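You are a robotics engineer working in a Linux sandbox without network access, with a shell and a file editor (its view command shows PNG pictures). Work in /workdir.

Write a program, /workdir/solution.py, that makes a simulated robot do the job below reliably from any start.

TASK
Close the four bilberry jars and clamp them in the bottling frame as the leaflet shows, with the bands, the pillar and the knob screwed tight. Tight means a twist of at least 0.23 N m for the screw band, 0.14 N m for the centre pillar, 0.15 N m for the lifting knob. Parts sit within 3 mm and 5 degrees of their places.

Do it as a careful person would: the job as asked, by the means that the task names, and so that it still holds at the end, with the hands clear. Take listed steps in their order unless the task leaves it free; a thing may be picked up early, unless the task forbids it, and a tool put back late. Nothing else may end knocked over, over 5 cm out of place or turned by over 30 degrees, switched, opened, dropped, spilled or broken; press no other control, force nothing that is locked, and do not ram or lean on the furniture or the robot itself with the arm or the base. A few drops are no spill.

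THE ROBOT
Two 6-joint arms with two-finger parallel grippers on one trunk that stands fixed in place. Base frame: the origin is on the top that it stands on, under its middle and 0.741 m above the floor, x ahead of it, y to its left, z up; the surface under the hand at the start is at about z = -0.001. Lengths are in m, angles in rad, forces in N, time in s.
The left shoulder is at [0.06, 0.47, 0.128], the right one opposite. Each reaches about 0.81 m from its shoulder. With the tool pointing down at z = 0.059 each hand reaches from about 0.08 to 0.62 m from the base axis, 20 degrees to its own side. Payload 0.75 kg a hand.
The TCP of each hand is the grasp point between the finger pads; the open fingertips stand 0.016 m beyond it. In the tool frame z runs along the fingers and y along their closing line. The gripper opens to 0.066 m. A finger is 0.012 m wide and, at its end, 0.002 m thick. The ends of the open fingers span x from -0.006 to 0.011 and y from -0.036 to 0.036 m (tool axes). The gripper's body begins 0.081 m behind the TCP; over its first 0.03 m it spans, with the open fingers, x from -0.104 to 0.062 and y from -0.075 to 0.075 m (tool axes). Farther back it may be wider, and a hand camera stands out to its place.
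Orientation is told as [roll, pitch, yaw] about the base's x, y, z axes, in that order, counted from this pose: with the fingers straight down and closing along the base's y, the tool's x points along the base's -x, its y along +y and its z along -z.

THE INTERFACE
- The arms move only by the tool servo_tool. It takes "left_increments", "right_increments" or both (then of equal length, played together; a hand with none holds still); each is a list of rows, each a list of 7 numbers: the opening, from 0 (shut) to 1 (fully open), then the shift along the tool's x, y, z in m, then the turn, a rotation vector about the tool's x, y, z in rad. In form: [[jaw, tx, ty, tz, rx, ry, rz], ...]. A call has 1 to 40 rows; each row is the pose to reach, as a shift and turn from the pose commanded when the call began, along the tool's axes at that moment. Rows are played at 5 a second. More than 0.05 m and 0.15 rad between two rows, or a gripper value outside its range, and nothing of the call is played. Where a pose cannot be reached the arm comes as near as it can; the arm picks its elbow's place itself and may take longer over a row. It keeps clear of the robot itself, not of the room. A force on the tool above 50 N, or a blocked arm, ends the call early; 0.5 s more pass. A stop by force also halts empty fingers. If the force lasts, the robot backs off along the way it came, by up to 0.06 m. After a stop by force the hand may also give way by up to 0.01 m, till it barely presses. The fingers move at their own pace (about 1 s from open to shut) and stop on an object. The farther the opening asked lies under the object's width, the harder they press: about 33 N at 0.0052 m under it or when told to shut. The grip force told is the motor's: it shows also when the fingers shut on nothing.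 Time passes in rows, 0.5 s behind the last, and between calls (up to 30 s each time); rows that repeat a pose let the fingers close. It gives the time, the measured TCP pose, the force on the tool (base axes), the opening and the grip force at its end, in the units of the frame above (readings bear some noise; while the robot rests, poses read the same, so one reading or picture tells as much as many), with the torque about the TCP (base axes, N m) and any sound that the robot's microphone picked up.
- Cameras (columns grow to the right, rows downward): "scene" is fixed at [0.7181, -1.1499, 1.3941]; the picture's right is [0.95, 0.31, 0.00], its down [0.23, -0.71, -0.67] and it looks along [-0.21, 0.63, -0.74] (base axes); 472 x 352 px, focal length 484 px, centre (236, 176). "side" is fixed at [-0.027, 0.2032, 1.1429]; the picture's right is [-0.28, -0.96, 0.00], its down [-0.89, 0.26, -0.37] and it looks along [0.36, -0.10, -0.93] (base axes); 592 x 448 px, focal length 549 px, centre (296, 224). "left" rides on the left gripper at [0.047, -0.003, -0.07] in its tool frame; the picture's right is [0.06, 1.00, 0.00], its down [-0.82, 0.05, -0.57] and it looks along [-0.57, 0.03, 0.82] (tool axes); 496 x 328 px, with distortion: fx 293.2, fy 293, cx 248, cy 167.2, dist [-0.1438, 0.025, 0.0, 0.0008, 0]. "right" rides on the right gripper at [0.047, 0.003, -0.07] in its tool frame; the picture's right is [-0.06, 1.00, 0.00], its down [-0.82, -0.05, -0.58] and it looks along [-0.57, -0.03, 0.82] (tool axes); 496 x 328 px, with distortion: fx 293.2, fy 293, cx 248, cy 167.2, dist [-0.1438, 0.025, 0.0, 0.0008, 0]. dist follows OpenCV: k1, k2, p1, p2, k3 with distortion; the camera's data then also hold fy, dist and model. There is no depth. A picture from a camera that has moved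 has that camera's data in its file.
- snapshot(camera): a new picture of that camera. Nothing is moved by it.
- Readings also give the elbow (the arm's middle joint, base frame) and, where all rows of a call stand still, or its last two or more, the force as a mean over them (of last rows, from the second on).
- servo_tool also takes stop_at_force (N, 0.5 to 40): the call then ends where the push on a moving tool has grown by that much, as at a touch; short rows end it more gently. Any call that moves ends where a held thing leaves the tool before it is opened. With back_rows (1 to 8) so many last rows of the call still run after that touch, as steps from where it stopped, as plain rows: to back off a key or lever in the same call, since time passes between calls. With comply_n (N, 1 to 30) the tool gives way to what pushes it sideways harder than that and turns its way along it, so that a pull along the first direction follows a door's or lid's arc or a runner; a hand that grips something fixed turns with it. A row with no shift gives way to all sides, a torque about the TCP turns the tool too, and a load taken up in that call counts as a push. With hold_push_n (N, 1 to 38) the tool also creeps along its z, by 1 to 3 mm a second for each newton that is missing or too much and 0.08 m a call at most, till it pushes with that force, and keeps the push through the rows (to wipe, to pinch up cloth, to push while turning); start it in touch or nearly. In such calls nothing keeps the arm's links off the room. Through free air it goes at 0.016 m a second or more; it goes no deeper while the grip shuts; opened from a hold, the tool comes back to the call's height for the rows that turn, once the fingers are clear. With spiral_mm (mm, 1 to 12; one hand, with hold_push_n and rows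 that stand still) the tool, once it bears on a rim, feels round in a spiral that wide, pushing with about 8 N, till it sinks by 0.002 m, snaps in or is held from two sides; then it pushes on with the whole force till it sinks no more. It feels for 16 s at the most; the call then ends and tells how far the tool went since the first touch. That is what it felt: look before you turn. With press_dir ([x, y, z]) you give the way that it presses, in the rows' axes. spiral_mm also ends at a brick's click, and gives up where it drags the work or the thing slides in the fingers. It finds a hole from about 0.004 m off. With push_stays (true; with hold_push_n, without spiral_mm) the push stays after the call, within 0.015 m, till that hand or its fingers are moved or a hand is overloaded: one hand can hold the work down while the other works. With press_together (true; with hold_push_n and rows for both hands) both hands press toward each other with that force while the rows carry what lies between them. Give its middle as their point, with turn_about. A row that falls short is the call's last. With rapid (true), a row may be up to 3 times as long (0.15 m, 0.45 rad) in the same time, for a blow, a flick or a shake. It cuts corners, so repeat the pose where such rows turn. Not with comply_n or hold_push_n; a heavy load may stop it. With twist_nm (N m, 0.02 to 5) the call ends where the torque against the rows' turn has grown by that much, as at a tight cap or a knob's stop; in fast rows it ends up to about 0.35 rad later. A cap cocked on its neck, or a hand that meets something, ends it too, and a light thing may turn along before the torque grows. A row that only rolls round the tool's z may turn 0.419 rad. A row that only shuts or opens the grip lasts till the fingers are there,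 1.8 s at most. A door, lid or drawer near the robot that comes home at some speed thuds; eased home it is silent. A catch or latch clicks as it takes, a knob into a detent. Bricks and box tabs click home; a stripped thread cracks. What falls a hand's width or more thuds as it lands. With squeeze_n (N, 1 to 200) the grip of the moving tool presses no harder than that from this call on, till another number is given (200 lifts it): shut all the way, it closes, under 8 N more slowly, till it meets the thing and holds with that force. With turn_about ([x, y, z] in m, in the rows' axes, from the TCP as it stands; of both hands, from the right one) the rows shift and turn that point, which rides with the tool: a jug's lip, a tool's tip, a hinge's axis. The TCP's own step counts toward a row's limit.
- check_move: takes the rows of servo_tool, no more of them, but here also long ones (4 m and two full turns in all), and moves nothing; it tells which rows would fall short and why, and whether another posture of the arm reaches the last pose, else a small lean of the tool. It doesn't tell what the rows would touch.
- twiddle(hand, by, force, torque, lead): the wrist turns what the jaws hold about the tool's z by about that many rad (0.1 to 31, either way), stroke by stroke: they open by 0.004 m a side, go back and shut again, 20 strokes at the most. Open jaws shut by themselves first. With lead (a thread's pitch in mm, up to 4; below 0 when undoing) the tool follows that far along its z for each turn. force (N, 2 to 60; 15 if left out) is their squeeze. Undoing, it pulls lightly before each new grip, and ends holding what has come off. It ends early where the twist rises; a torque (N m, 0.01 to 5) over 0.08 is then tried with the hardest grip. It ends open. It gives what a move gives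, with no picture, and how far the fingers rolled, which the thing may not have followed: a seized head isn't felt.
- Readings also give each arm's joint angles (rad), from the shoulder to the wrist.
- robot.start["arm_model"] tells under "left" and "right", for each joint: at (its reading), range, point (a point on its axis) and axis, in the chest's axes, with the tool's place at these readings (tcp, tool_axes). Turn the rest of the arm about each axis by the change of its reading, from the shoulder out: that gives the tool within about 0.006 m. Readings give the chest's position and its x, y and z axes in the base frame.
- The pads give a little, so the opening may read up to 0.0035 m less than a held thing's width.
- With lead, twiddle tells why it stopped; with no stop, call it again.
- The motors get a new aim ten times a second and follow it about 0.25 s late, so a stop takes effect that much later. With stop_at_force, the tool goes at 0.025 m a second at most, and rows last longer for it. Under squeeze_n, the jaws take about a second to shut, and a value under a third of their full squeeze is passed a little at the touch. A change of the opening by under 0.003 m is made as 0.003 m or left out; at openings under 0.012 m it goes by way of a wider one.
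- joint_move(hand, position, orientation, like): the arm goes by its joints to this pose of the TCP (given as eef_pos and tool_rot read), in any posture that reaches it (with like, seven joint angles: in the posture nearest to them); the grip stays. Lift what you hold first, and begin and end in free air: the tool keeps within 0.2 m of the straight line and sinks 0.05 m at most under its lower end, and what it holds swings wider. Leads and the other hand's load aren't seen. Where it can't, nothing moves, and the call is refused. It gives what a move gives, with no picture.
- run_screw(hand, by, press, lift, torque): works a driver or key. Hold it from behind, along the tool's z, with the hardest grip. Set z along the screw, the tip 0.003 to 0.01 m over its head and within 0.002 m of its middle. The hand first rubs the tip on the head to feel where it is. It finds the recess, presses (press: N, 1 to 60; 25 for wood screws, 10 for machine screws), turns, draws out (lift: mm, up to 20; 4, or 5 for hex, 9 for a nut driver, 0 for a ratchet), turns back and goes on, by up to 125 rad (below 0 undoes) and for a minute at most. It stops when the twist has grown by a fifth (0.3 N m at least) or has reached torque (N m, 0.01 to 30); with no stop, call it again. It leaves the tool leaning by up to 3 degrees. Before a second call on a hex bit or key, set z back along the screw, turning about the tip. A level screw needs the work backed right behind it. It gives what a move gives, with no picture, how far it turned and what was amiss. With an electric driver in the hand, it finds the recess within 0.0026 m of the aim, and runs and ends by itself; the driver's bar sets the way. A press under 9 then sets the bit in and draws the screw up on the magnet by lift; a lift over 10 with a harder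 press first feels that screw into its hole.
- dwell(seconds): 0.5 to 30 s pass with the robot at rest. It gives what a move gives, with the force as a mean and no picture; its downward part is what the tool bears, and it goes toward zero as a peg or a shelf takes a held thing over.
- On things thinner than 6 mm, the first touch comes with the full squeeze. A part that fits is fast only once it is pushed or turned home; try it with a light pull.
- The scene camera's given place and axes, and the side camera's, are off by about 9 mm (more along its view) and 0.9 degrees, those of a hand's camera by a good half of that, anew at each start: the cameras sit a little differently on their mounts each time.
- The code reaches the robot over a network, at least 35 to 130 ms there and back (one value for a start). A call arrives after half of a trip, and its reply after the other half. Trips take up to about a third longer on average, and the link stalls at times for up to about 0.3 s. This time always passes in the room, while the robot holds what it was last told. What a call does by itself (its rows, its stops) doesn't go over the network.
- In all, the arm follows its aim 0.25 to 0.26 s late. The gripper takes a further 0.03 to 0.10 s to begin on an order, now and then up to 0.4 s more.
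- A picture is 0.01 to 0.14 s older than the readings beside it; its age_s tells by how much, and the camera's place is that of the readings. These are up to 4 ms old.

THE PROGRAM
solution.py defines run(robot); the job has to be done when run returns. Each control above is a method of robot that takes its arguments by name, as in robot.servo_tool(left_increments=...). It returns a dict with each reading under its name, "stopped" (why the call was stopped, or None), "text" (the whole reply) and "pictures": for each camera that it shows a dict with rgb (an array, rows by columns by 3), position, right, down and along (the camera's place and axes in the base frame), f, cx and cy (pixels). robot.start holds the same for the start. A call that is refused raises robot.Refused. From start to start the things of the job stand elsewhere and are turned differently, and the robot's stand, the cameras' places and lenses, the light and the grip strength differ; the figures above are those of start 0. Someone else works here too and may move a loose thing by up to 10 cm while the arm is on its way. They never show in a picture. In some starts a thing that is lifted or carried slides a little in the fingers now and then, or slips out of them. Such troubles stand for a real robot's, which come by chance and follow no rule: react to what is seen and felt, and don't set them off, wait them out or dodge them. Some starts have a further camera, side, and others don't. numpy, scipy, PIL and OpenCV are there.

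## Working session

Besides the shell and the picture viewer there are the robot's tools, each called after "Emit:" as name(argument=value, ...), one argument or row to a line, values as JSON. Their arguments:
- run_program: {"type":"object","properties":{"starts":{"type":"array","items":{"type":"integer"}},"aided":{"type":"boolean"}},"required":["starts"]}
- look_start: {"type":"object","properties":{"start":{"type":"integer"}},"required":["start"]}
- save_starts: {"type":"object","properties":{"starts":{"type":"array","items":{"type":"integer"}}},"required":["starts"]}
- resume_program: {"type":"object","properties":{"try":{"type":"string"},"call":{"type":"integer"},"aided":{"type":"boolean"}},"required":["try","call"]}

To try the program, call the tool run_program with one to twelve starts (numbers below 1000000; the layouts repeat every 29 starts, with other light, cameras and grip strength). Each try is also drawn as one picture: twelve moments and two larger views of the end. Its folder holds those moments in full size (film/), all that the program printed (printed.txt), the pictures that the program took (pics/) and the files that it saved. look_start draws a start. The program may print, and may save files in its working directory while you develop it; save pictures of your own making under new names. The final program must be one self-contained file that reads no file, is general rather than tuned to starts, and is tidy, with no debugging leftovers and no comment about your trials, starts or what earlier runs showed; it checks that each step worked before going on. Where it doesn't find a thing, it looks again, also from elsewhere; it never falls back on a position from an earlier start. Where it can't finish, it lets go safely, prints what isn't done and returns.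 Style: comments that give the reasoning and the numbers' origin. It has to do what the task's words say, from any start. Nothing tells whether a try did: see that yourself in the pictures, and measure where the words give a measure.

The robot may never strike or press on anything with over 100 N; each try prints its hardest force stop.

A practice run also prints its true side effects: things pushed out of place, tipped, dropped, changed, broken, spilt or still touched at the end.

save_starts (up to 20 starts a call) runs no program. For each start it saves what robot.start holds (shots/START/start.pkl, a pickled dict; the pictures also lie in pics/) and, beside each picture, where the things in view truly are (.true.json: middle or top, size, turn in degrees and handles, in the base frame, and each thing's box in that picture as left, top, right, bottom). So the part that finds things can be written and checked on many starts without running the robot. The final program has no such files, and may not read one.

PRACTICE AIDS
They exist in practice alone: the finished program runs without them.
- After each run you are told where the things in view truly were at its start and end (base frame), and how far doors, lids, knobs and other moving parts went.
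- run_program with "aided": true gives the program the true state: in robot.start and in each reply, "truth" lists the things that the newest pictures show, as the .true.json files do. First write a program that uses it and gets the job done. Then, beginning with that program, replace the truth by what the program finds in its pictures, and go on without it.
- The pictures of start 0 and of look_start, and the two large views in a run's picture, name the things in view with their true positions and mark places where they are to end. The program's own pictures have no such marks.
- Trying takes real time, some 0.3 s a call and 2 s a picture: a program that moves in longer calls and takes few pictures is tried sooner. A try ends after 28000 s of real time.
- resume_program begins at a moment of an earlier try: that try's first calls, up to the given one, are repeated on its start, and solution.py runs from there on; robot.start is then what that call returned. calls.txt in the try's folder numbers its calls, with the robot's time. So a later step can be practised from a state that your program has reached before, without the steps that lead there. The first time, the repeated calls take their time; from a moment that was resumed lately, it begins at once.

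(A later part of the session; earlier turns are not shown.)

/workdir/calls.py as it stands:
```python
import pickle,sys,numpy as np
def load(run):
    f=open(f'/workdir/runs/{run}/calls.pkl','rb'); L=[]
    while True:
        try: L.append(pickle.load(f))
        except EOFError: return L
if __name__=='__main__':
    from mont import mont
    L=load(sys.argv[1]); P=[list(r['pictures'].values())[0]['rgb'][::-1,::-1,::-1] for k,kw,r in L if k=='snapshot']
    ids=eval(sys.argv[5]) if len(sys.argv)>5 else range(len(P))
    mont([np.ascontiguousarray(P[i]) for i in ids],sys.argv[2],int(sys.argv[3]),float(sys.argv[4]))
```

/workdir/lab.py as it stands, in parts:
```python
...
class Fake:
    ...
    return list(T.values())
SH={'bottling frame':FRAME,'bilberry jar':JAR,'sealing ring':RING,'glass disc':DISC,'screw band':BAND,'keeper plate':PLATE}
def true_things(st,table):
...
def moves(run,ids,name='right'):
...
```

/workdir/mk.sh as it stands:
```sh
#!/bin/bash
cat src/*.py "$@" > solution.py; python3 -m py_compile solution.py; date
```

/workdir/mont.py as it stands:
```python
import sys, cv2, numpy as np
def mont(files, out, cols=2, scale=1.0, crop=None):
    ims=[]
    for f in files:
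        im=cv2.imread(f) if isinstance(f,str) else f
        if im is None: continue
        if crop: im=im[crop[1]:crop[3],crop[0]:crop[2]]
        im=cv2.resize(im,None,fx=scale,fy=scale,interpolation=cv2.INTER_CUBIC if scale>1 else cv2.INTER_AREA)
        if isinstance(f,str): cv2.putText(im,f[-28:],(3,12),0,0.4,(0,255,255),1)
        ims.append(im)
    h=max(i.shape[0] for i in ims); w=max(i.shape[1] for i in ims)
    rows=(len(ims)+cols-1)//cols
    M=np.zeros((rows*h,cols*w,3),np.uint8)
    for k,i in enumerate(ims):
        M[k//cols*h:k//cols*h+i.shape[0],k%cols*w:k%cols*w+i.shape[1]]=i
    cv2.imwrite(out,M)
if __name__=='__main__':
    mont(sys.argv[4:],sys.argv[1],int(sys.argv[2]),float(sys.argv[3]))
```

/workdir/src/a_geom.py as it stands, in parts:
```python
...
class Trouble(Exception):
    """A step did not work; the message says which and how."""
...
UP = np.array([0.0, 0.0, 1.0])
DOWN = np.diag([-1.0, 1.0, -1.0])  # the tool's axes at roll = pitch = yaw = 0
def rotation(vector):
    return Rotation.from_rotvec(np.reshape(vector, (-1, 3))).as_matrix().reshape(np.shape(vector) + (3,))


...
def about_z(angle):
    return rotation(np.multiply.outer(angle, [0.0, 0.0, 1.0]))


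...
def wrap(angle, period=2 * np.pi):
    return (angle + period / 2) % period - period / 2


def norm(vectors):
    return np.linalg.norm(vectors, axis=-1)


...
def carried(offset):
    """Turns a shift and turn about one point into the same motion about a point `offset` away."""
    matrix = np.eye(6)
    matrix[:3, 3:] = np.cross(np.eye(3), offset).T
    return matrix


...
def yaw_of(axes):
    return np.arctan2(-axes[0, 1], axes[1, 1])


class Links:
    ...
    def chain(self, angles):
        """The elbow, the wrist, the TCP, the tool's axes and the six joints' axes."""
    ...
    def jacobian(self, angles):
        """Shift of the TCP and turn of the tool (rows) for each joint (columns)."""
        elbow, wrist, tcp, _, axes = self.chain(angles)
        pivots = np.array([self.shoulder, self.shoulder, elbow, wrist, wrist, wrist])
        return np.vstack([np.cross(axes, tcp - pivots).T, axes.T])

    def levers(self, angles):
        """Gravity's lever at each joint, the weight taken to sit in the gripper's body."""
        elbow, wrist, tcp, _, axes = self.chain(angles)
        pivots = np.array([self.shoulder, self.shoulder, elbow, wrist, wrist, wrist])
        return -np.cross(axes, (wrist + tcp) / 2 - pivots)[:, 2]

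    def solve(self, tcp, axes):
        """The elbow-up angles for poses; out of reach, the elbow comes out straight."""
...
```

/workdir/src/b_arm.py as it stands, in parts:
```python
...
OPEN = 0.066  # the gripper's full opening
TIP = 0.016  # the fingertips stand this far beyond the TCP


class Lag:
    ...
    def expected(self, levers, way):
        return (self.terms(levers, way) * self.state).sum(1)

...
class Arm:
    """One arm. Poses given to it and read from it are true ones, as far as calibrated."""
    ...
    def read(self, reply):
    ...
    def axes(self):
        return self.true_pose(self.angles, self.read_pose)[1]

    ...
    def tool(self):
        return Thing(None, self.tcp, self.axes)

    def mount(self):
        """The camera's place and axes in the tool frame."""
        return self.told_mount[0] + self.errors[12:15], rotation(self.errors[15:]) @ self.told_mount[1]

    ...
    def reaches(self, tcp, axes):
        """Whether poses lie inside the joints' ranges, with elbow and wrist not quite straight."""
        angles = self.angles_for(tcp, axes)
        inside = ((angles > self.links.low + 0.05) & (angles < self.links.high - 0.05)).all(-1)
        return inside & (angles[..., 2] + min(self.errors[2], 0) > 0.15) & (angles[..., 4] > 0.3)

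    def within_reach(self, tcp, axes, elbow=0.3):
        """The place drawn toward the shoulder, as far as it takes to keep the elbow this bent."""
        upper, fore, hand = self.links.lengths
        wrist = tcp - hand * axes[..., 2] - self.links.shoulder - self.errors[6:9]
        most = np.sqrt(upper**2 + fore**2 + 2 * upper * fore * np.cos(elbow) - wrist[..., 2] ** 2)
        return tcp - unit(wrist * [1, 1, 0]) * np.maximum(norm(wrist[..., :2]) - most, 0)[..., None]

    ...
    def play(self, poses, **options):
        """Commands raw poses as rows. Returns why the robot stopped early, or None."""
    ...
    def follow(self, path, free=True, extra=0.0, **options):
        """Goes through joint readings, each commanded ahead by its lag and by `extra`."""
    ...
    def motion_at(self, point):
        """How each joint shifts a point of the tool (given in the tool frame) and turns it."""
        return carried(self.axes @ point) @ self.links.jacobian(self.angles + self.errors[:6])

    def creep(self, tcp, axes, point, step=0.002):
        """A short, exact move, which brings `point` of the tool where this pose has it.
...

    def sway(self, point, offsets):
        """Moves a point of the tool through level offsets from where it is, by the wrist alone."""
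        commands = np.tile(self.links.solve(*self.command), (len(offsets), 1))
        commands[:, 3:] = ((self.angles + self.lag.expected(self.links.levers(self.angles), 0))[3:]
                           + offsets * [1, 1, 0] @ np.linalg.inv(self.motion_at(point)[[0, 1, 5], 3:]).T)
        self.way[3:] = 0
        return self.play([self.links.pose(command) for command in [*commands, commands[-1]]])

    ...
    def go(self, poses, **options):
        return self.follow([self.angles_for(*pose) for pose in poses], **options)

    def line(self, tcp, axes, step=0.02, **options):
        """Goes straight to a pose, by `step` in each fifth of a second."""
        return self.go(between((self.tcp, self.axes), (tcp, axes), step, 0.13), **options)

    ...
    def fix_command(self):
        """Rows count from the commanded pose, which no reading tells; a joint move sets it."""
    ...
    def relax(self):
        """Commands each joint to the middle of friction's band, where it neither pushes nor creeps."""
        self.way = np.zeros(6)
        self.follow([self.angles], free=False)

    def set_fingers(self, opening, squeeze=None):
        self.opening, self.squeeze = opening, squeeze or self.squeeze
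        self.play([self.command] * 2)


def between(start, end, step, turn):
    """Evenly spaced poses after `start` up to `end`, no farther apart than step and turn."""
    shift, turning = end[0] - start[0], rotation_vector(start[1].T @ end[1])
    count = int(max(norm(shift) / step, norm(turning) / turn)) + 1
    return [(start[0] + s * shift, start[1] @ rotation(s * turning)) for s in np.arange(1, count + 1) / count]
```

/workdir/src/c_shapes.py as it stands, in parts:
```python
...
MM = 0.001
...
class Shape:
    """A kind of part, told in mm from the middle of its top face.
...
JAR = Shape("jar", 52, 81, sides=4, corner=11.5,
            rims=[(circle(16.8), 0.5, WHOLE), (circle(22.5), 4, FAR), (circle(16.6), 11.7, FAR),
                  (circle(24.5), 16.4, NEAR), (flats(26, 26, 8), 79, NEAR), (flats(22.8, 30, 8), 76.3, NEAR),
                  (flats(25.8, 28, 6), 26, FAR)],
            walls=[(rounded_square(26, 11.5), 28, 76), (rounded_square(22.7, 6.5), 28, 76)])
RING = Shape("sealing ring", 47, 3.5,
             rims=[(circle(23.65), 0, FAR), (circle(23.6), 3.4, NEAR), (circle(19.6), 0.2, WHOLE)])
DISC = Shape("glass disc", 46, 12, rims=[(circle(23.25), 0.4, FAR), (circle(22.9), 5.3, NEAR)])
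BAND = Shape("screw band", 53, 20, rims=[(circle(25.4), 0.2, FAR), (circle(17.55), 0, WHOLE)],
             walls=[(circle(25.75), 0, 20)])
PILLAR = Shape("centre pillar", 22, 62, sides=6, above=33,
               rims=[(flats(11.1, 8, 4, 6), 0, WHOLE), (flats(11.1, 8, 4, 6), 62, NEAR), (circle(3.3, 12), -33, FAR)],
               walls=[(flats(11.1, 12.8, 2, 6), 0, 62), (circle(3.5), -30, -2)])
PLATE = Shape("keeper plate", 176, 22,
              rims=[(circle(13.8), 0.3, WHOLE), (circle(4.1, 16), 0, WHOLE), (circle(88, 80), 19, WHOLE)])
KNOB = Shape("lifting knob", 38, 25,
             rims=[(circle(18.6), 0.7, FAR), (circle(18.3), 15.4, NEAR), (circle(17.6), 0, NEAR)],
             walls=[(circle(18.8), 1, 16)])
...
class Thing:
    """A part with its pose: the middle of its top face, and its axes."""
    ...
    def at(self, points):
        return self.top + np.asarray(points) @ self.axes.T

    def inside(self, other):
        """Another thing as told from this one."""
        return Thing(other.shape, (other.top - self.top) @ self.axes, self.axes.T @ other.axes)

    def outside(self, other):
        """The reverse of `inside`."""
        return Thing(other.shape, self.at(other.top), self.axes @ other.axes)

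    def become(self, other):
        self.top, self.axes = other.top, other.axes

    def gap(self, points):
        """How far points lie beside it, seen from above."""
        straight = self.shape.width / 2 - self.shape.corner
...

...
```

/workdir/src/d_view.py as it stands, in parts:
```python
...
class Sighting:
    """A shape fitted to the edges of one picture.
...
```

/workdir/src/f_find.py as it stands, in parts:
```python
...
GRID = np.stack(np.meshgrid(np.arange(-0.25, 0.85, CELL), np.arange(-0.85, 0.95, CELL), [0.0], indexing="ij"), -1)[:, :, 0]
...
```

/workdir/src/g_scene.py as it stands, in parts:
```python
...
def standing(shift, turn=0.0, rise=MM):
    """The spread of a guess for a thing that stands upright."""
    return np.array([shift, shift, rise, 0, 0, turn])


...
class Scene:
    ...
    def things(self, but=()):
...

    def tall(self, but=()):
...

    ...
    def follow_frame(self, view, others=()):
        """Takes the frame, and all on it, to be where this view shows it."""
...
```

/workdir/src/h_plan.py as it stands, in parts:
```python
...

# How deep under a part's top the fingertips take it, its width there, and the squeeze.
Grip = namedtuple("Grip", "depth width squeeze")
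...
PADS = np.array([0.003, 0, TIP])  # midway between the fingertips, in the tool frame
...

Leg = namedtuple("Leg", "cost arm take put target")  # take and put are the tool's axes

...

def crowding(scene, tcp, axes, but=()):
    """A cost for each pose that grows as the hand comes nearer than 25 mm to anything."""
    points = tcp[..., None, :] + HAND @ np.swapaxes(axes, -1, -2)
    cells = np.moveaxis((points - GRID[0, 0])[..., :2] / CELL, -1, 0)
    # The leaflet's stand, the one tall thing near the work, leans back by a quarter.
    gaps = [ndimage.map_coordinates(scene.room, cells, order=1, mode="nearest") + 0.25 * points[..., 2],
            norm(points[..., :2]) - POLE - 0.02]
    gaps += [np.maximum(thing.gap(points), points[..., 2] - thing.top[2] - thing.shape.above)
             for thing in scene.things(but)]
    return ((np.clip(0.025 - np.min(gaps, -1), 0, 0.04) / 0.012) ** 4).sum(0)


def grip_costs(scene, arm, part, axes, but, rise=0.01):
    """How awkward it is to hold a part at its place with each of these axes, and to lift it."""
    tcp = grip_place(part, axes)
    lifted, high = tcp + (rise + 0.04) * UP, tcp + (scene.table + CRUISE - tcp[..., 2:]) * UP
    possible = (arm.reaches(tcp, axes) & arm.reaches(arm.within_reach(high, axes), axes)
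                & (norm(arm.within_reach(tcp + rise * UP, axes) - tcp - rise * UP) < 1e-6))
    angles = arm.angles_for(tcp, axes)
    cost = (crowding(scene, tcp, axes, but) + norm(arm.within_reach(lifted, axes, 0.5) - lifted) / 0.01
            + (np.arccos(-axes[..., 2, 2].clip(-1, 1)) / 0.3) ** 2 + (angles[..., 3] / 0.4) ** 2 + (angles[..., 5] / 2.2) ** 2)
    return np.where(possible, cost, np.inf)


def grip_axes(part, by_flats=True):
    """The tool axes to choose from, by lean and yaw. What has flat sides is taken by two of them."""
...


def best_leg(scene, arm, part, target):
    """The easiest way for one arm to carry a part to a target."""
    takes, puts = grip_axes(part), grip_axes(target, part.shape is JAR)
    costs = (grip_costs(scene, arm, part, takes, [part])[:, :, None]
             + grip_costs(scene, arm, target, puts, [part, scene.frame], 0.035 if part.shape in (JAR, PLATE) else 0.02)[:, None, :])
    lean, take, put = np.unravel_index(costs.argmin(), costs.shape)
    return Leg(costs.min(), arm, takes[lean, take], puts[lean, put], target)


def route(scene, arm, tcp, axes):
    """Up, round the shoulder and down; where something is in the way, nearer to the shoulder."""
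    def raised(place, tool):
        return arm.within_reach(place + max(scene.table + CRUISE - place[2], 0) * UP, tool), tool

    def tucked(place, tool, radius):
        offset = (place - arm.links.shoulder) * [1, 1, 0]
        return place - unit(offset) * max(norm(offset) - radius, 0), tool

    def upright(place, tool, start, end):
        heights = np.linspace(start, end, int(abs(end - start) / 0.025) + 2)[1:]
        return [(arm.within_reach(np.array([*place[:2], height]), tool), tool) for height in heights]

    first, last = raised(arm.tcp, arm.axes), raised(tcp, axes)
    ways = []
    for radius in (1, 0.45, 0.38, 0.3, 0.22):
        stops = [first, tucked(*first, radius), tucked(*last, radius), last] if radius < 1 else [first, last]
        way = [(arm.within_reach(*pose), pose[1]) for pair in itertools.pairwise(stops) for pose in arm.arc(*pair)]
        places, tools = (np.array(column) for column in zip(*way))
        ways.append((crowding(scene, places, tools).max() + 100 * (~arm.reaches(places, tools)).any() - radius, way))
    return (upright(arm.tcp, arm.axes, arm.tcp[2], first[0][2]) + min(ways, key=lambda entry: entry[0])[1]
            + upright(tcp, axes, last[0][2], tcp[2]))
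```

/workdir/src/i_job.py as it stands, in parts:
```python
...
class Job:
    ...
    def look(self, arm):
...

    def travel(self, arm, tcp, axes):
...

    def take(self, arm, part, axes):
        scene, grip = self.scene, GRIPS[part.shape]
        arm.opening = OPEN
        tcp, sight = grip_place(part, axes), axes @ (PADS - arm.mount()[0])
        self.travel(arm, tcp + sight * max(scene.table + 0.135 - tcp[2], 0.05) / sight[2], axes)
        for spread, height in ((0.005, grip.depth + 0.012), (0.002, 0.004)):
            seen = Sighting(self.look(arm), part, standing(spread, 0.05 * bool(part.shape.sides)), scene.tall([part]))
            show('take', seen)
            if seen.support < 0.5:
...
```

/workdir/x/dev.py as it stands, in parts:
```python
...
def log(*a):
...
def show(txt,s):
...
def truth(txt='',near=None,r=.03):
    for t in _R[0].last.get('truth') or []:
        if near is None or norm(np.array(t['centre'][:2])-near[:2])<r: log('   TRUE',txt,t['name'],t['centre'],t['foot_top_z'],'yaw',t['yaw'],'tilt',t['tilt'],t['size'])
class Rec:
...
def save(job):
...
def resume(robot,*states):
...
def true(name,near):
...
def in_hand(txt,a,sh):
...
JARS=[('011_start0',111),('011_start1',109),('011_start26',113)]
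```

View /workdir/start0/pics/000_side.png

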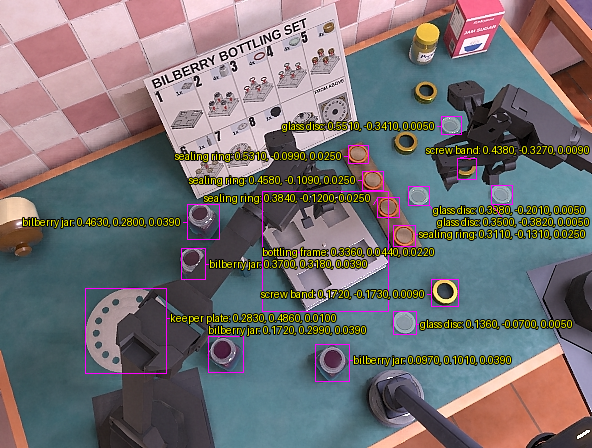

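```bash
cd /workdir && python3 - <<'E'
import re
s=open('src/b_arm.py').read()
a=s.index('    def sway('); b=s.index('    def go(')
s=s[:a]+'''    def sway(self, point, offsets, push=0.0):
        """Moves a point of the tool through level offsets from where it is, by the wrist alone.
        With `push`, the shoulder is ready to sink by that much as soon as the way is free."""
        motion = self.motion_at(point)
        self.way = SHOULDER * (push > 0)
        rest = self.angles + self.lag.expected(self.links.levers(self.angles), self.way) - SHOULDER * push / motion[2, 1]
        commands = rest + np.pad(offsets * [1, 1, 0] @ np.linalg.inv(motion[[0, 1, 5], 3:]).T, [(0, 0), (3, 0)])
        return self.play([self.links.pose(command) for command in [*commands, commands[-1]]])

    def stir(self, point, aim, radius, rows, push=0.0):
        """Lets a point of the tool spiral in on `aim`, which shakes the wrist free of its friction."""
        spiral = np.linspace(radius, 0, rows)[:, None] * about_z(np.arange(rows) * 0.6 * np.pi)[..., 0]
        return self.sway(point, aim - self.tool.at(point) + spiral, push)

    def centre(self, point, aim, within=0.0005):
        """Brings a point of the tool to where `lower` will take it on to `aim`.

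        The joints stick and slip in steps of some 1.5 mm, but a spiral from twice that ends
        within about 0.5 mm; a worse one is done again.
        """
        for _ in range(5):
            here, descent = self.tool.at(point), self.motion_at(point)[:3, 1]
            start = aim + descent * (here - aim)[2] / descent[2]
            if norm(start - here) < within:
                break
            self.stir(point, start, 0.0028, 8)

    def lower(self, point, height):
        """Lowers a point of the tool to a height, or till it bears on something with some 5 N.

        The shoulder alone moves. The other joints rest in their friction, so the way is exact.
        """
        lever, push = -self.motion_at(point)[2, 1], 0.0
        for _ in range(7):
            before = self.tool.at(point)[2]
            step = min(before - height, 0.011)
            if step < 0.0008 or push > 0.005:
                break
            self.way = SHOULDER
            self.follow(self.angles + np.linspace(0, step / lever, int(step / 0.003) + 2)[:, None] * SHOULDER,
                        False, push / lever * SHOULDER)
            push += step - (before - self.tool.at(point)[2])
            log('    lower', step * 1e3, push * 1e3, self.force[2])

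'''+s[b:]
s=s.replace("TIP = 0.016  # the fingertips stand this far beyond the TCP\n","TIP = 0.016  # the fingertips stand this far beyond the TCP\nSHOULDER = np.eye(6)[1]\n")
open('src/b_arm.py','w').write(s)

s=open('src/h_plan.py').read()
a=s.index('# How deep under'); b=s.index('PADS =')
s=s[:a]+'''# How deep under a part's top the pads touch it, how far the fingertips reach beyond that, its
# width there, the squeeze, how far from its axis it is taken, and how wide the fingers gape.
Grip = namedtuple("Grip", "touch beyond width squeeze aside gape", defaults=(0.0, OPEN))
GRIPS = {JAR: Grip(0.037, 0, 0.052, 30), RING: Grip(0.002, 0.002, 0.004, 15, 0.0215, 0.016),
         DISC: Grip(0.0025, 0.0025, 0.046, 15), BAND: Grip(0.008, 0.005, 0.052, 20),
         PILLAR: Grip(0.008, 0.008, 0.022, 30), PLATE: Grip(0.008, 0.007, 0.0276, 33),
         KNOB: Grip(0.007, 0.005, 0.038, 20)}
# A ring on its peg can only be taken across. A squeeze would fold it, so it is cradled: the
# fingertips stand closer together than the pads behind them.
CRADLE = Grip(0.002, 0.011, 0.0452, 200)
'''+s[b:]
a=s.index('Leg = named'); b=s.index('def crowding')
s=s[:a]+'''Leg = namedtuple("Leg", "cost arm grip take put target")  # take and put are the tool's axes


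def grip_place(part, grip, axes):
    """The TCP's place for gripping a part with these tool axes."""
    return part.top - grip.touch * part.axes[:, 2] - axes @ (PADS - [0, grip.aside, grip.beyond])


'''+s[b:]
s=s.replace("def grip_costs(scene, arm, part, axes, but, rise=0.01):","def grip_costs(scene, arm, part, grip, axes, but, rise=0.01):").replace("    tcp = grip_place(part, axes)\n    lifted","    tcp = grip_place(part, grip, axes)\n    lifted")
a=s.index('def best_leg'); b=s.index('def route')
s=s[:a]+'''def best_leg(scene, arms, part, grip, target):
    """The easiest way to carry a part to a target. It stays level, so the tool keeps its lean."""
    takes, puts = grip_axes(part), grip_axes(target, part.shape is JAR)
    rise, legs = 0.035 if part.shape in (JAR, PLATE) else 0.02, []
    for arm in arms:
        costs = (grip_costs(scene, arm, part, grip, takes, [part])[:, :, None]
                 + grip_costs(scene, arm, target, grip, puts, [part, scene.frame], rise)[:, None, :])
        lean, take, put = np.unravel_index(costs.argmin(), costs.shape)
        legs.append(Leg(costs.min(), arm, grip, takes[lean, take], puts[lean, put], target))
    return min(legs, key=lambda leg: leg.cost)


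def free_spots(scene, part):
    """Places on the bare table, near the frame, where a part could be laid down."""
    points = GRID[::6, ::6] + (scene.table + part.shape.height) * UP
    gaps = np.min([scene.room[::6, ::6]] + [thing.gap(points) for thing in scene.things([part])], 0)
    points = points[gaps > part.shape.width / 2 + 0.022]
    return [Thing(part.shape, point) for point in sorted(points, key=lambda point: norm((point - scene.frame.top) * [0.6, 1, 0]))[:40]]


'''+s[b:]
open('src/h_plan.py','w').write(s)

s=open('src/i_job.py').read()
a=s.index('    def take(')
s=s[:a]+'''    def approach(self, arm, tcp, axes):
        """Level to above a pose, then down to it."""
        over = arm.within_reach(np.array([*tcp[:2], arm.tcp[2]]), axes), axes
        return arm.go(between((arm.tcp, arm.axes), over, 0.025, 0.13) + between(over, (tcp, axes), 0.012, 0.13))

    def locate(self, arm, part, spread):
        seen = Sighting(self.look(arm), part, standing(spread, 0.05 * bool(part.shape.sides)), self.scene.tall([part]))
        show('take', seen)
        if seen.support < 0.5:
            raise Trouble("lost")
        part.become(seen.thing)

    def take(self, arm, part, grip, axes):
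        scene = self.scene
        arm.opening = OPEN
        tcp, sight = grip_place(part, grip._replace(aside=0), axes), axes @ (PADS - arm.mount()[0])
        self.travel(arm, tcp + sight * max(scene.table + 0.135 - tcp[2], 0.05) / sight[2], axes)
        self.locate(arm, part, 0.005)
        arm.opening = grip.gape
        self.approach(arm, grip_place(part, grip, axes) + (grip.touch + grip.beyond + 0.012) * UP, axes)
        self.locate(arm, part, 0.002)
        tcp = grip_place(part, grip, axes)
        aim = tcp + axes @ PADS
        log('  at', (arm.tool.at(PADS) - aim) @ axes * 1e3)
        arm.creep(tcp + 0.007 * UP, axes, PADS, 0.008)
        arm.centre(PADS, aim, 0.0008)
        log('  at', (arm.tool.at(PADS) - aim) @ axes * 1e3)
        arm.lower(PADS, aim[2])
        log('  down', (arm.tool.at(PADS) - aim) @ axes * 1e3, arm.force)
        arm.relax()
        arm.set_fingers(grip.width if grip is CRADLE else 0, grip.squeeze)
        log('  shut', (arm.tool.at(PADS) - aim) @ axes * 1e3, arm.force, arm.width, arm.grip)
        arm.held = arm.tool.inside(part)
        arm.held.top[1] = -grip.aside
        scene.loose.remove(part)
        stopped = arm.go([(arm.within_reach(arm.tcp + height * MM * UP, axes), arm.axes)
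                          for height in (1, 3, 6, 9, 12, 18, 26, 36, 50)])
        if stopped:
            arm.fix_command()
        log('  lifted', (arm.tcp - tcp) @ axes * 1e3, arm.force, arm.width, arm.grip)


'''
open('src/i_job.py','w').write(s)
E
cat > x/e6.py <<'E'
# rise of the top over the one below, depth of entry
FIT={JAR:(.081,.025),RING:(.001,.003),DISC:(.0045,.007),BAND:(.002+.006,.010),PILLAR:(.062+.008,.004),PLATE:(.022,.033),KNOB:(.025+.006,.004)}
MOUTH=Shape('jar',52,81,rims=JAR.rims[:4])
def seat_of(below,shape): return Thing(shape,below.top+FIT[shape][0]*UP,about_z(yaw_of(below.axes)))
def put(job,leg,below=None,release=True):
    S=job.scene; a=leg.arm; sh=a.held.shape; g=leg.grip; entry=FIT[sh][1] if below else 0; Y=about_z(yaw_of(leg.put)); T=leg.target
    p=grip_place(T,g,leg.put)+(entry+.03)*UP-Y[:,0]*(.07+.06*norm(leg.put[:2,2]))
    if not below: p=grip_place(T,g,leg.put)+.04*UP
    st=job.travel(a,p,leg.put)
    v=job.look(a); in_hand('carried',a,sh)
    s=Sighting(v,a.tool.outside(a.held),[.002,.0005,.001,.005,.04,.005] if sh not in (RING,DISC) else [.002,.0005,.003,.08,.12,0],axes=v.tool); show('held',s); a.held=a.tool.inside(s.thing)
    if s.support<.5: raise Trouble('slip')
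    if below:
        S.follow_frame(v,[s.thing])
        if below.shape.rims:
            q=Sighting(v,Thing(MOUTH,below.top) if below.shape is JAR else below,standing(.001),[s.thing]*(sh is not RING)); show('target',q); below.top=q.thing.top
        T=seat_of(below,sh)
    for share in (1,.5,0):
        R=leg.put; R=rotation(share*(g is not CRADLE)*np.cross((R@a.held.axes)[:,2],UP))@R
        if sh is JAR: R=about_z(wrap(yaw_of(S.frame.axes)-yaw_of(R@a.held.axes),np.pi/2))@R
        if a.reaches(T.top+(entry+.01)*UP-R@a.held.top,R): break
    def pose(rise): return T.top+rise*UP-R@a.held.top,R
    foot=a.held.at([0,0,-sh.height]); aim=T.at([0,0,-sh.height])
    def where(txt):
        h=a.tool.outside(a.held); d=a.tool.at(foot)-aim; log('  ',txt,d@Y*1e3,'tilt',(h.axes[:2,2]*1e3).round(),'F',(a.force@Y).round(),a.width,a.grip); return d[2]
    rest=0
    if sh in (RING,DISC):
        tips=-(R@(np.array([[-.001,0,TIP],[.009,0,TIP]])-foot).T)[2].min()   # tips under the foot
        rest=max(0,tips+(entry+.0005*(sh is DISC))); entry=max(entry,rest); log('   rest',rest*1e3)
    job.approach(a,*pose(entry+.014)); where('near')
    a.creep(*pose(entry+.006),foot,.004); a.centre(foot,aim+entry*UP); z=where('centred')
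    a.lower(foot,aim[2]+rest-.001); z=where('down')
    for r in (.004,.006):
        if z>rest+.0025 and sh is not RING: a.stir(foot,T.top,r,16,.004); a.lower(foot,aim[2]+rest-.001); z=where('stir')
    if not release: return T,pose,where
    a.relax()
    a.set_fingers(min(a.width+(.012 if sh is RING else .008),OPEN)); where('open')
    a.line(a.within_reach(a.tcp+(g.touch+g.beyond+.012)*UP,a.axes),a.axes); a.opening=OPEN;  a.line(a.within_reach(a.tcp+.015*UP-.025*Y[:,0]-g.aside*Y[:,1],a.axes),a.axes)
    v=job.look(a); s=Sighting(v,T,[.0015,.0015,.002,.04,.04,.02] if below else standing(.004),S.tall() if sh is JAR else []); show('set',s)
    t=true(sh.name,T.top); log('   RESULT' if below else '   LAID',(np.array(t['centre'])-(true('bilberry jar',T.top)['centre'] if below else T.top))@Y*1e3,t['tilt'],t['foot_top_z'])
    (S.fitted if below else S.loose).append(s.thing); return s.thing
def lean(R): return np.arccos(np.clip(-R[2,2],-1,1))
def stage(job,sh,tops,release=True):
    S=job.scene; todo=list(range(len(tops))); G=GRIPS[sh]
    while todo:
        P=[t for t in S.loose if t.shape is sh]
        if not P: break
        L=[[best_leg(S,job.arms,p,G,seat_of(tops[g],sh)) for g in todo] for p in P]
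        pm=min(itertools.permutations(range(len(todo)),len(P)),key=lambda pm:sum(min(L[i][j].cost,1e3) for i,j in enumerate(pm)))
        i,j=(max if sh is JAR else min)(enumerate(pm),key=lambda e:L[e[0]][e[1]].cost); leg=L[i][j]; part=P[i]
        try:
            if sh is RING:
                l1,leg=min(((best_leg(S,job.arms,part,CRADLE,sp),best_leg(S,job.arms,sp,G,leg.target)) for sp in free_spots(S,part)),key=lambda ls:ls[0].cost+2*ls[1].cost)
                log('===== lay',l1.arm.name,'lean',lean(l1.take),'cost',l1.cost,l1.target.top)
                job.take(l1.arm,part,CRADLE,l1.take); part=put(job,l1)
            log('=====',sh.name,leg.arm.name,'lean',lean(leg.take),'cost',leg.cost)
            job.take(leg.arm,part,G,leg.take); tops[todo[j]]=put(job,leg,tops[todo[j]]); todo.pop(j)
        except Trouble as e:
            log('TROUBLE',e)
            if part in S.loose: S.loose.remove(part)
        save(job)
E
cat > x/r.py <<'E'
def run(robot):
    job,name=resume(robot,*JARS); S=job.scene
    stage(job,RING,job.tops)
E
./mk.sh x/dev.py x/e6.py x/r.py
```

```text
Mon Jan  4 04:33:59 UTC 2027
```

Emit:
resume_program(
  try="011_start0",
  call=111,
  aided=true,
)

```text
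start 0: the program ran to its end; ended at 593 s after 196 calls; force stops 0; side effects: none; picture: runs/027_start0/film.png
truly, at the start (base frame, m): bottling frame middle [0.336, 0.044, 0.022], turned -77.0 degrees; bilberry jar middle [0.097, 0.101, 0.039], turned -65.0 degrees; sealing ring middle [0.311, -0.131, 0.025], turned -82.0 degrees; glass disc middle [0.398, -0.201, 0.005], turned -79.0 degrees; bilberry jar middle [0.37, 0.318, 0.039], turned 172.0 degrees; sealing ring middle [0.384, -0.12, 0.025], turned -82.0 degrees; glass disc middle [0.136, -0.07, 0.005], turned -42.0 degrees; bilberry jar middle [0.463, 0.28, 0.039], turned -136.0 degrees; sealing ring middle [0.458, -0.109, 0.025], turned -82.0 degrees; glass disc middle [0.35, -0.382, 0.005], turned -72.0 degrees; bilberry jar middle [0.172, 0.299, 0.039], turned -47.0 degrees; sealing ring middle [0.531, -0.099, 0.025], turned -82.0 degrees; glass disc middle [0.551, -0.341, 0.005], turned -145.0 degrees; keeper plate middle [0.283, 0.486, 0.01], turned 81.0 degrees; screw band middle [0.438, -0.327, 0.009], turned 119.0 degrees; screw band middle [0.172, -0.173, 0.009], turned -28.0 degrees
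truly, at the end (base frame, m): bottling frame middle [0.336, 0.041, 0.022], turned -77.0 degrees; bilberry jar middle [0.378, 0.108, 0.046], turned -167.0 degrees; sealing ring middle [0.269, 0.082, 0.086], turned -25.0 degrees; glass disc middle [0.398, -0.201, 0.005], turned -79.0 degrees; bilberry jar middle [0.295, -0.025, 0.046], turned 103.0 degrees; sealing ring middle [0.268, -0.035, 0.056], turned -75.0 degrees; glass disc middle [0.136, -0.07, 0.005], turned -42.0 degrees; bilberry jar middle [0.269, 0.083, 0.046], turned 103.0 degrees; sealing ring middle [0.404, -0.001, 0.086], turned 70.0 degrees; glass disc middle [0.35, -0.382, 0.005], turned -72.0 degrees; bilberry jar middle [0.404, -0.001, 0.046], turned -76.0 degrees; sealing ring middle [0.112, 0.11, 0.025], turned 30.0 degrees; glass disc middle [0.551, -0.341, 0.005], turned -145.0 degrees; keeper plate middle [0.283, 0.486, 0.01], turned 81.0 degrees; screw band middle [0.438, -0.327, 0.009], turned 119.0 degrees; screw band middle [0.172, -0.173, 0.009], turned -28.0 degrees
```

```bash
cd /workdir && ./lg 027 . "SAVED|frame"
```

```text
111 RESUMED 011_start0 0.003464
111 ===== lay right lean 0 cost 12.53 [0.11 0.09 0.]
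114 SEE 1 take ring sup 0.88 seen 1.00 d [-0.61 -0.13 0.63] [0. 0. 0.]
116 SEE 2 take ring sup 0.91 seen 1.00 d [-0.07 -0.17 -0.5] [0. 0. 0.]
116 at [2.12 -0.5 -23.31]
122 at [-0.76 1.6 -3.89]
123 lower 3.886 -0.587 0.8
123 down [1.05 2.17 0.59] [-2.2 -3.5 0.8]
125 shut [1.91 3. 0.58] [-0.1 -0.5 0.3] 0.0449 0.3
126 lifted [3.87 4.82 -46.24] [-0.5 -1.2 -5.4] 0.0449 0.3
128 HAND carried [-0.98 -2.65 4.74] tilt 0 lean 0 w 0.0449 0
128 SEE 3 held ring sup 0.84 seen 0.90 d [-1.48 -0.16 1.66] [29.7 -24.85 -0.]
128 rest 8.281
129 near [-2.68 2.17 22.16] tilt [1. -4.] F [4. 2. 3.] 0.0449 0.3
135 centred [2.49 2.23 15.37] tilt [-34. -18.] F [1. 1. 0.] 0.0449 0.1
136 lower 8.088 3.205 5.5
137 lower 3.205 6.41 6.6
137 down [1.42 3.16 10.49] tilt [-32. -11.] F [-7. -4. 7.] 0.0449 0
139 open [2.66 5.23 15.39] tilt [-33. -14.] F [-5. -3. -0.] 0.0571 0.1
142 SEE 4 set ring sup 0.91 seen 1.00 d [-2.5 4.93 1.01] [0. 0. 0.]
142 LAID [2.1 2.37 -0.47] 0 [-0.001, 0.003]
142 ===== ring left lean 0 cost 29.71
145 SEE 5 take ring sup 0.87 seen 1.00 d [-0.47 -0.77 0.79] [0. 0. 0.]
147 SEE 6 take ring sup 0.83 seen 0.74 d [0.72 -0.12 -0.6] [0. 0. 0.]
147 at [-2.27 -0.05 -15.09]
153 at [-2.95 -0.67 -6.34]
154 lower 6.338 2.179 2.7
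155 lower 2.179 3.176 7.9
156 lower 0.9977 4.174 8.3
157 lower 0.9977 5.172 10.9
157 down [-1.77 -0.23 -1.] [-0.6 2.2 10.9]
159 shut [-2.45 -2.93 -0.8] [0.2 -6.7 2.8] 0.0036 15.6
160 lifted [0.12 -3.42 -49.65] [-0.9 1.7 -4.5] 0.0033 15.4
162 HAND carried [1.33 -21.75 12.29] tilt 1 lean 1 w 0.0033 15.6
162 SEE 7 held ring sup 0.86 seen 0.56 d [-1.79 0.28 -0.41] [5.03 11.85 0.]
162 SEE 9 target jar sup 0.75 seen 0.21 d [0.25 0.12 0.19] [0. 0. 0.]
162 rest 3.164
163 near [1.35 -0.93 26.69] tilt [-14. 23.] F [4. -3. 4.] 0.0033 16.2
169 centred [1.34 -1.05 10.4] tilt [-15. 25.] F [2. -1. 0.] 0.0033 15.5
170 lower 8.235 0.4926 -1.8
170 down [1.79 -1.6 2.66] tilt [-11. 18.] F [-9. 5. -2.] 0.0033 15.4
172 open [2.28 -3.62 3.96] tilt [-11. 24.] F [-3. 2. -1.] 0.0155 0
175 SEE 10 set ring sup 0.58 seen 1.00 d [0.44 -2.29 -1.46] [5.38 -45.52 0.28]
175 RESULT [4.23 -3.33 41.] 9 [0.081, 0.093]
175 ===== lay right lean 0 cost 12.49 [0.11 0.09 0.]
178 SEE 11 take ring sup 0.87 seen 1.00 d [-0.17 1.4 0.32] [0. 0. 0.]
180 SEE 12 take ring sup 0.96 seen 1.00 d [-0.18 0.05 -0.67] [0. 0. 0.]
180 at [0.15 0.6 -27.61]
182 at [-2.06 0.43 -8.05]
183 lower 8.05 0.7154 0.4
183 down [-0.59 0.16 -0.72] [-6.7 -6. 0.4]
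185 shut [-1.62 0.33 -0.09] [5.2 5.2 0.5] 0.0449 0
186 lifted [-2.61 0.96 -48.9] [-2.4 -1.7 -4.9] 0.0449 0
188 HAND carried [5.03 -2.02 4.14] tilt 1 lean 0 w 0.0449 0
188 SEE 13 held ring sup 0.87 seen 0.87 d [0.17 -0.17 0.71] [6.63 -12.25 -0.]
188 rest 8.693
189 near [-1.25 0.85 23.71] tilt [-9. -14.] F [4. 1. 2.] 0.0449 0
193 centred [1.82 0.88 19.46] tilt [-18. -18.] F [4. 2. -0.] 0.0449 0
194 lower 11 1.813 4
195 lower 2.579 4.391 4.4
196 lower 2.579 6.995 6.2
196 down [1.41 1.32 10.3] tilt [-14. -0.] F [-16. -8. 6.] 0.0449 0
198 open [1.92 1.02 10.77] tilt [-16. -1.] F [-9. -5. -3.] 0.0571 0.1
201 SEE 14 set ring sup 0.86 seen 1.00 d [-1.68 1.63 1.03] [0. 0. 0.]
201 LAID [1.87 -1.23 -0.47] 0 [-0.001, 0.003]
201 ===== ring left lean 0 cost 32.19
204 SEE 15 take ring sup 0.88 seen 1.00 d [-0.49 -0.55 0.76] [0. 0. 0.]
206 SEE 16 take ring sup 0.83 seen 0.74 d [0.91 0.12 -0.33] [0. 0. 0.]
206 at [-2.11 -0.91 -15.63]
208 at [-2.04 -0.49 -6.59]
209 lower 6.589 0.9813 3.3
210 lower 0.9813 1.963 4.7
211 lower 0.9813 2.944 5.5
212 lower 0.9813 3.925 8
213 lower 0.9813 4.907 9.1
214 lower 0.9813 5.888 12.2
214 down [-0.05 -0.49 -0.98] [-0.6 4.2 12.2]
216 shut [-0.61 -1.14 -1.08] [0.4 -3.8 1.4] 0.0036 17.3
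217 lifted [1.21 -1.61 -49.21] [-0.6 0.8 -5.2] 0.0036 17.4
219 HAND carried [3.26 -23.55 12.] tilt 1 lean 0 w 0.004 17.5
219 SEE 17 held ring sup 0.98 seen 0.56 d [-0.05 0.21 -0.54] [-2.04 12.17 -0.]
219 SEE 19 target jar sup 0.84 seen 0.19 d [0.26 -0.6 0.36] [0. 0. 0.]
219 rest 3.064
220 near [1.48 -1.16 16.82] tilt [-1. 4.] F [2. -21. 4.] 0.004 17.1
224 centred [-0.14 -0.83 12.23] tilt [-1. 15.] F [-1. 12. -5.] 0.004 16.9
225 lower 10.17 1.11 -1.3
226 lower 1.11 2.217 1.2
227 lower 1.107 1.69 -4
227 down [0.14 -1. 1.54] tilt [8. 2.] F [-3. 19. -4.] 0.004 17.8
229 open [-0.45 -1.89 5.23] tilt [7. 6.] F [-0. 3. -1.] 0.0158 0
232 SEE 20 set ring sup 0.96 seen 1.00 d [0.06 -0.03 1.61] [-5.63 5.28 0.02]
232 RESULT [0. 0. 40.] 0 [0.084, 0.088]
232 ===== lay right lean 0 cost 13.64 [0.11 0.09 0.]
235 SEE 21 take ring sup 0.91 seen 1.00 d [-1.5 3.14 0.56] [0. 0. 0.]
237 SEE 22 take ring sup 0.94 seen 1.00 d [0.43 -0. -0.43] [0. 0. 0.]
237 at [0.22 -1.74 -22.62]
239 at [-1.54 1.61 -6.71]
240 lower 6.711 0.1996 1.5
240 down [0.04 0.27 -0.2] [-1.5 -2.8 1.5]
242 shut [0.34 0.56 -0.25] [2.2 2.6 -1.3] 0.0449 0.1
243 lifted [1.64 -0.16 -48.04] [-0.7 -1. -5.5] 0.0449 0.1
245 HAND carried [3.39 -2.49 4.7] tilt 1 lean 0 w 0.0449 0
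245 SEE 23 held ring sup 0.88 seen 0.87 d [0.21 -0.15 0.93] [-7.02 -4.68 -0.]
245 rest 8.331
246 near [0.1 0.24 24.16] tilt [-11. -8.] F [3. 2. 3.] 0.0449 0.1
248 centred [0.79 0.7 12.82] tilt [-11. -18.] F [5. 2. 0.] 0.0449 0.1
249 lower 5.49 2.512 5.1
250 lower 2.512 5.025 9.8
250 down [-0.13 -0.37 9.84] tilt [-9. -13.] F [2. 3. 10.] 0.0452 0
252 open [-0.66 2.34 9.9] tilt [-3. -21.] F [17. 9. 4.] 0.0568 0
255 SEE 24 set ring sup 0.91 seen 1.00 d [0.05 -0.88 1.04] [0. 0. 0.]
255 LAID [-0.23 -3.6 -0.47] 0 [-0.001, 0.003]
255 ===== ring left lean 0 cost 29.65
258 SEE 25 take ring sup 0.94 seen 1.00 d [-0.47 -0.04 0.83] [0. 0. 0.]
260 SEE 26 take ring sup 0.84 seen 0.72 d [0.53 -0.48 -0.43] [0. 0. 0.]
260 at [-0.29 0.55 -15.21]
262 at [-2.08 -0.56 -6.63]
263 lower 6.633 1.206 4.7
264 lower 1.206 2.412 7.8
265 lower 1.206 3.619 7.6
266 lower 1.206 4.825 10.7
267 lower 1.206 6.031 12.8
267 down [0.31 -0.62 -1.21] [-0.2 0.2 12.8]
269 shut [0.82 -0.81 -1.22] [0.7 -2.8 1.1] 0.004 16.8
270 lifted [3.94 -1.11 -47.18] [0.2 0.8 -4.9] 0.004 16.6
272 HAND carried [0.85 -19.3 12.18] tilt 0 lean 0 w 0.004 17.1
272 SEE 27 held ring sup 0.84 seen 0.56 d [1.38 0.24 -1.] [6.33 17.12 0.]
272 SEE 29 target jar sup 0.81 seen 0.16 d [-0.25 -0.01 -0.18] [0. 0. 0.]
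272 rest 3.257
273 near [-3.49 1.75 13.41] tilt [1. -7.] F [-7. 1. 0.] 0.004 17.1
274 centred [0.11 -0.1 8.98] tilt [1. 1.] F [-5. 0. 1.] 0.004 16.8
275 lower 6.724 0.9681 2.1
276 lower 0.9681 0.6917 2.7
276 down [0.74 -0.24 1.98] tilt [7. -6.] F [1. 0. 3.] 0.004 17.1
278 open [0.88 -0.88 1.88] tilt [7. -6.] F [4. 0. 0.] 0.0162 0.1
281 SEE 30 set ring sup 1.00 seen 1.00 d [0.03 -0.42 1.47] [2.62 11.21 0.03]
281 RESULT [0.87 -0.5 40.] 0 [0.084, 0.088]
281 ===== lay right lean 0.2 cost 17.78 [0.11 0.11 0.]
284 SEE 31 take ring sup 0.90 seen 1.00 d [0.27 0.29 0.2] [0. 0. 0.]
286 SEE 32 take ring sup 0.97 seen 1.00 d [0.17 0.21 -0.23] [0. 0. 0.]
286 at [-2.81 -2.33 -24.02]
287 at [-1.26 -0.12 -4.29]
288 lower 4.453 -2.622 0.6
288 down [0.55 -0.55 2.56] [-3.5 -3.9 0.6]
290 shut [2.45 -1.06 5.93] [11.3 10.8 3.5] 0.0607 32.6
291 lifted [-4.37 -0.58 -36.55] [-2.1 -1.3 -5.8] 0.0597 32.9
293 HAND carried [4.26 -2.65 -1.67] tilt 5 lean 11 w 0.0594 33
293 SEE 33 held ring sup 0.86 seen 1.00 d [0.89 -0.35 0.84] [-2.07 -64.99 -0.]
293 rest 15.76
294 near [0.22 -0.15 26.65] tilt [47. -61.] F [1. 0. 2.] 0.0594 33.3
298 centred [1.03 -0.54 23.63] tilt [48. -79.] F [3. -4. 2.] 0.0594 32.7
299 lower 8.87 8.971 7
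299 down [0.87 -0.45 23.73] tilt [48. -79.] F [1. -2. 7.] 0.0594 32.8
301 open [0.7 -0.33 23.03] tilt [48. -76.] F [11. -6. 0.] 0.066 0.1
304 SEE 34 set ring sup 0.28 seen 1.00 d [-16.42 0.32 2.56] [0. 0. 0.]
304 LAID [-1. -1.73 23.53] 0 [0.023, 0.027]
304 ===== ring left lean 0 cost 29.65
307 SEE 35 take ring sup 0.30 seen 1.00 d [-13.7 2.65 -0.22] [0. 0. 0.]
307 TROUBLE lost
```

```bash
cd /workdir
cat > /tmp/a.py <<'E'
from lab import *
def data(run,name):
    L=load(run); a=Arm(Fake(pickle.load(open('/workdir/shots/0/start.pkl','rb'))),name); a.read(L[0][2]); cmd=a.read_pose; seg=0; D=[]
    for k,kw,r in L[1:]:
        if name+'_eef_pos' not in r: continue
        a.read(r)
        if k=='joint_move' and kw['hand']==name: cmd=(np.array(kw['position']),Rotation.from_euler('xyz',kw['orientation']).as_matrix()@DOWN); seg+=1
        elif name+'_increments' in kw:
            row=np.array(kw[name+'_increments'][-1]); cmd=(cmd[0]+cmd[1]@row[1:4],cmd[1]@rotation(row[4:]))
            if r['stopped']: cmd=a.read_pose; seg+=1
        else: continue
        q=a.links.solve(*a.read_pose); el,wr,tcp,R,ax=a.links.chain(q); J=a.links.jacobian(q)
        t1=J.T@np.r_[a.force,a.moment]; t2=(carried(wr-tcp)@J).T@np.r_[a.force,a.moment]
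        piv=np.array([a.links.shoulder]*2+[el,wr,wr,wr]); lev=lambda p:-np.cross(ax,p-piv)[:,2]
        D.append(dict(seg=seg,lag=a.links.solve(*cmd)-q,t1=t1,t2=t2,lev=a.links.levers(q),le=lev(el),lw=lev(wr),lx=lev(wr+R[:,0]),q=q))
    return D
for run in ('011_start0','011_start1','011_start26'):
  for name in('left','right'):
    D=data(run,name); segs=[d['seg'] for d in D]; s=max(set(segs),key=segs.count); D=[d for d in D if d['seg']==s]
    g=lambda k:np.array([d[k] for d in D]); print(run,name,len(D),s)
    if len(D)<25: continue
    for j in range(6):
        out=[]
        for t in('t1','t2'):
            X=np.c_[g(t)[:,j],np.ones(len(D))]
            if j in(1,2,3,4): X=np.c_[X,g('lev')[:,j]]
            if j==1: X=np.c_[X,g('le')[:,j]]
            y=g('lag')[:,j]*1e3; c=np.linalg.lstsq(X,y,rcond=None)[0]; out.append('%s %s sd %.2f'%(t,c.round(1),(y-X@c).std()))
        print('  ',j,'lag sd %.1f'%y.std(),*out,'tau sd %.3f'%g('t2')[:,j].std())
E
python3 - < /tmp/a.py
```

```text
011_start0 left 59 1
   0 lag sd 5.3 t1 [-4.   1.6] sd 5.18 t2 [-3.9  1.6] sd 5.19 tau sd 0.265
   1 lag sd 16.9 t1 [  -2.8   85.2 -320.9  266.8] sd 12.78 t2 [  -5.6   57.7 -223.3  164.2] sd 9.70 tau sd 1.744
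   2 lag sd 7.5 t1 [-1.3 -3.4  2.6] sd 7.04 t2 [ -3.7 -14.1  37.2] sd 6.51 tau sd 1.013
   3 lag sd 3.1 t1 [ 0.7 -0.1 99.8] sd 3.11 t2 [-6.7 -0.2 97.2] sd 3.07 tau sd 0.074
   4 lag sd 6.5 t1 [  -0.6   -2.7 -162.7] sd 6.29 t2 [-11.7  -1.7 -96.8] sd 5.98 tau sd 0.186
   5 lag sd 7.4 t1 [-29.4   1.9] sd 7.34 t2 [-29.4   1.9] sd 7.34 tau sd 0.032
011_start0 right 14 1
011_start1 left 57 1
   0 lag sd 3.7 t1 [-2.9 -0.3] sd 3.58 t2 [-3.  -0.3] sd 3.58 tau sd 0.250
   1 lag sd 13.6 t1 [  -5.1   49.5 -210.4  186.8] sd 10.32 t2 [  -6.2   27.7 -129.3   97.2] sd 8.69 tau sd 1.587
   2 lag sd 7.5 t1 [ -2.4   9.9 -49.3] sd 6.61 t2 [-4.1 -4.6  0.3] sd 6.29 tau sd 1.015
   3 lag sd 3.0 t1 [  -8.2    0.1 -304.9] sd 2.76 t2 [  -9.7   -0.  -377.1] sd 2.91 tau sd 0.052
   4 lag sd 5.4 t1 [  -1.9   -1.4 -297.9] sd 4.82 t2 [-13.3  -0.  -91.3] sd 4.48 tau sd 0.196
   5 lag sd 4.3 t1 [-20.9  -0.4] sd 4.25 t2 [-20.9  -0.4] sd 4.25 tau sd 0.032
011_start1 right 14 1
011_start26 left 61 1
   0 lag sd 3.8 t1 [-4.   0.4] sd 3.38 t2 [-5.5  0.3] sd 3.38 tau sd 0.299
   1 lag sd 16.2 t1 [  -2.8   39.8 -168.   131.6] sd 12.54 t2 [  -4.9   28.8 -128.2   87.4] sd 8.80 tau sd 2.252
   2 lag sd 10.8 t1 [ -2.4   8.5 -47. ] sd 9.49 t2 [ -3.7   1.8 -23.6] sd 9.65 tau sd 1.281
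   3 lag sd 2.9 t1 [ -3.5  -0.5 -90. ] sd 2.67 t2 [-17.   -0.6 -86.2] sd 2.52 tau sd 0.060
   4 lag sd 6.3 t1 [  0.5  -1.2 -89. ] sd 6.10 t2 [ -15.2    0.5 -102. ] sd 5.32 tau sd 0.201
   5 lag sd 6.4 t1 [-67.7   1.6] sd 4.96 t2 [-67.7   1.6] sd 4.96 tau sd 0.060
011_start26 right 14 1
```

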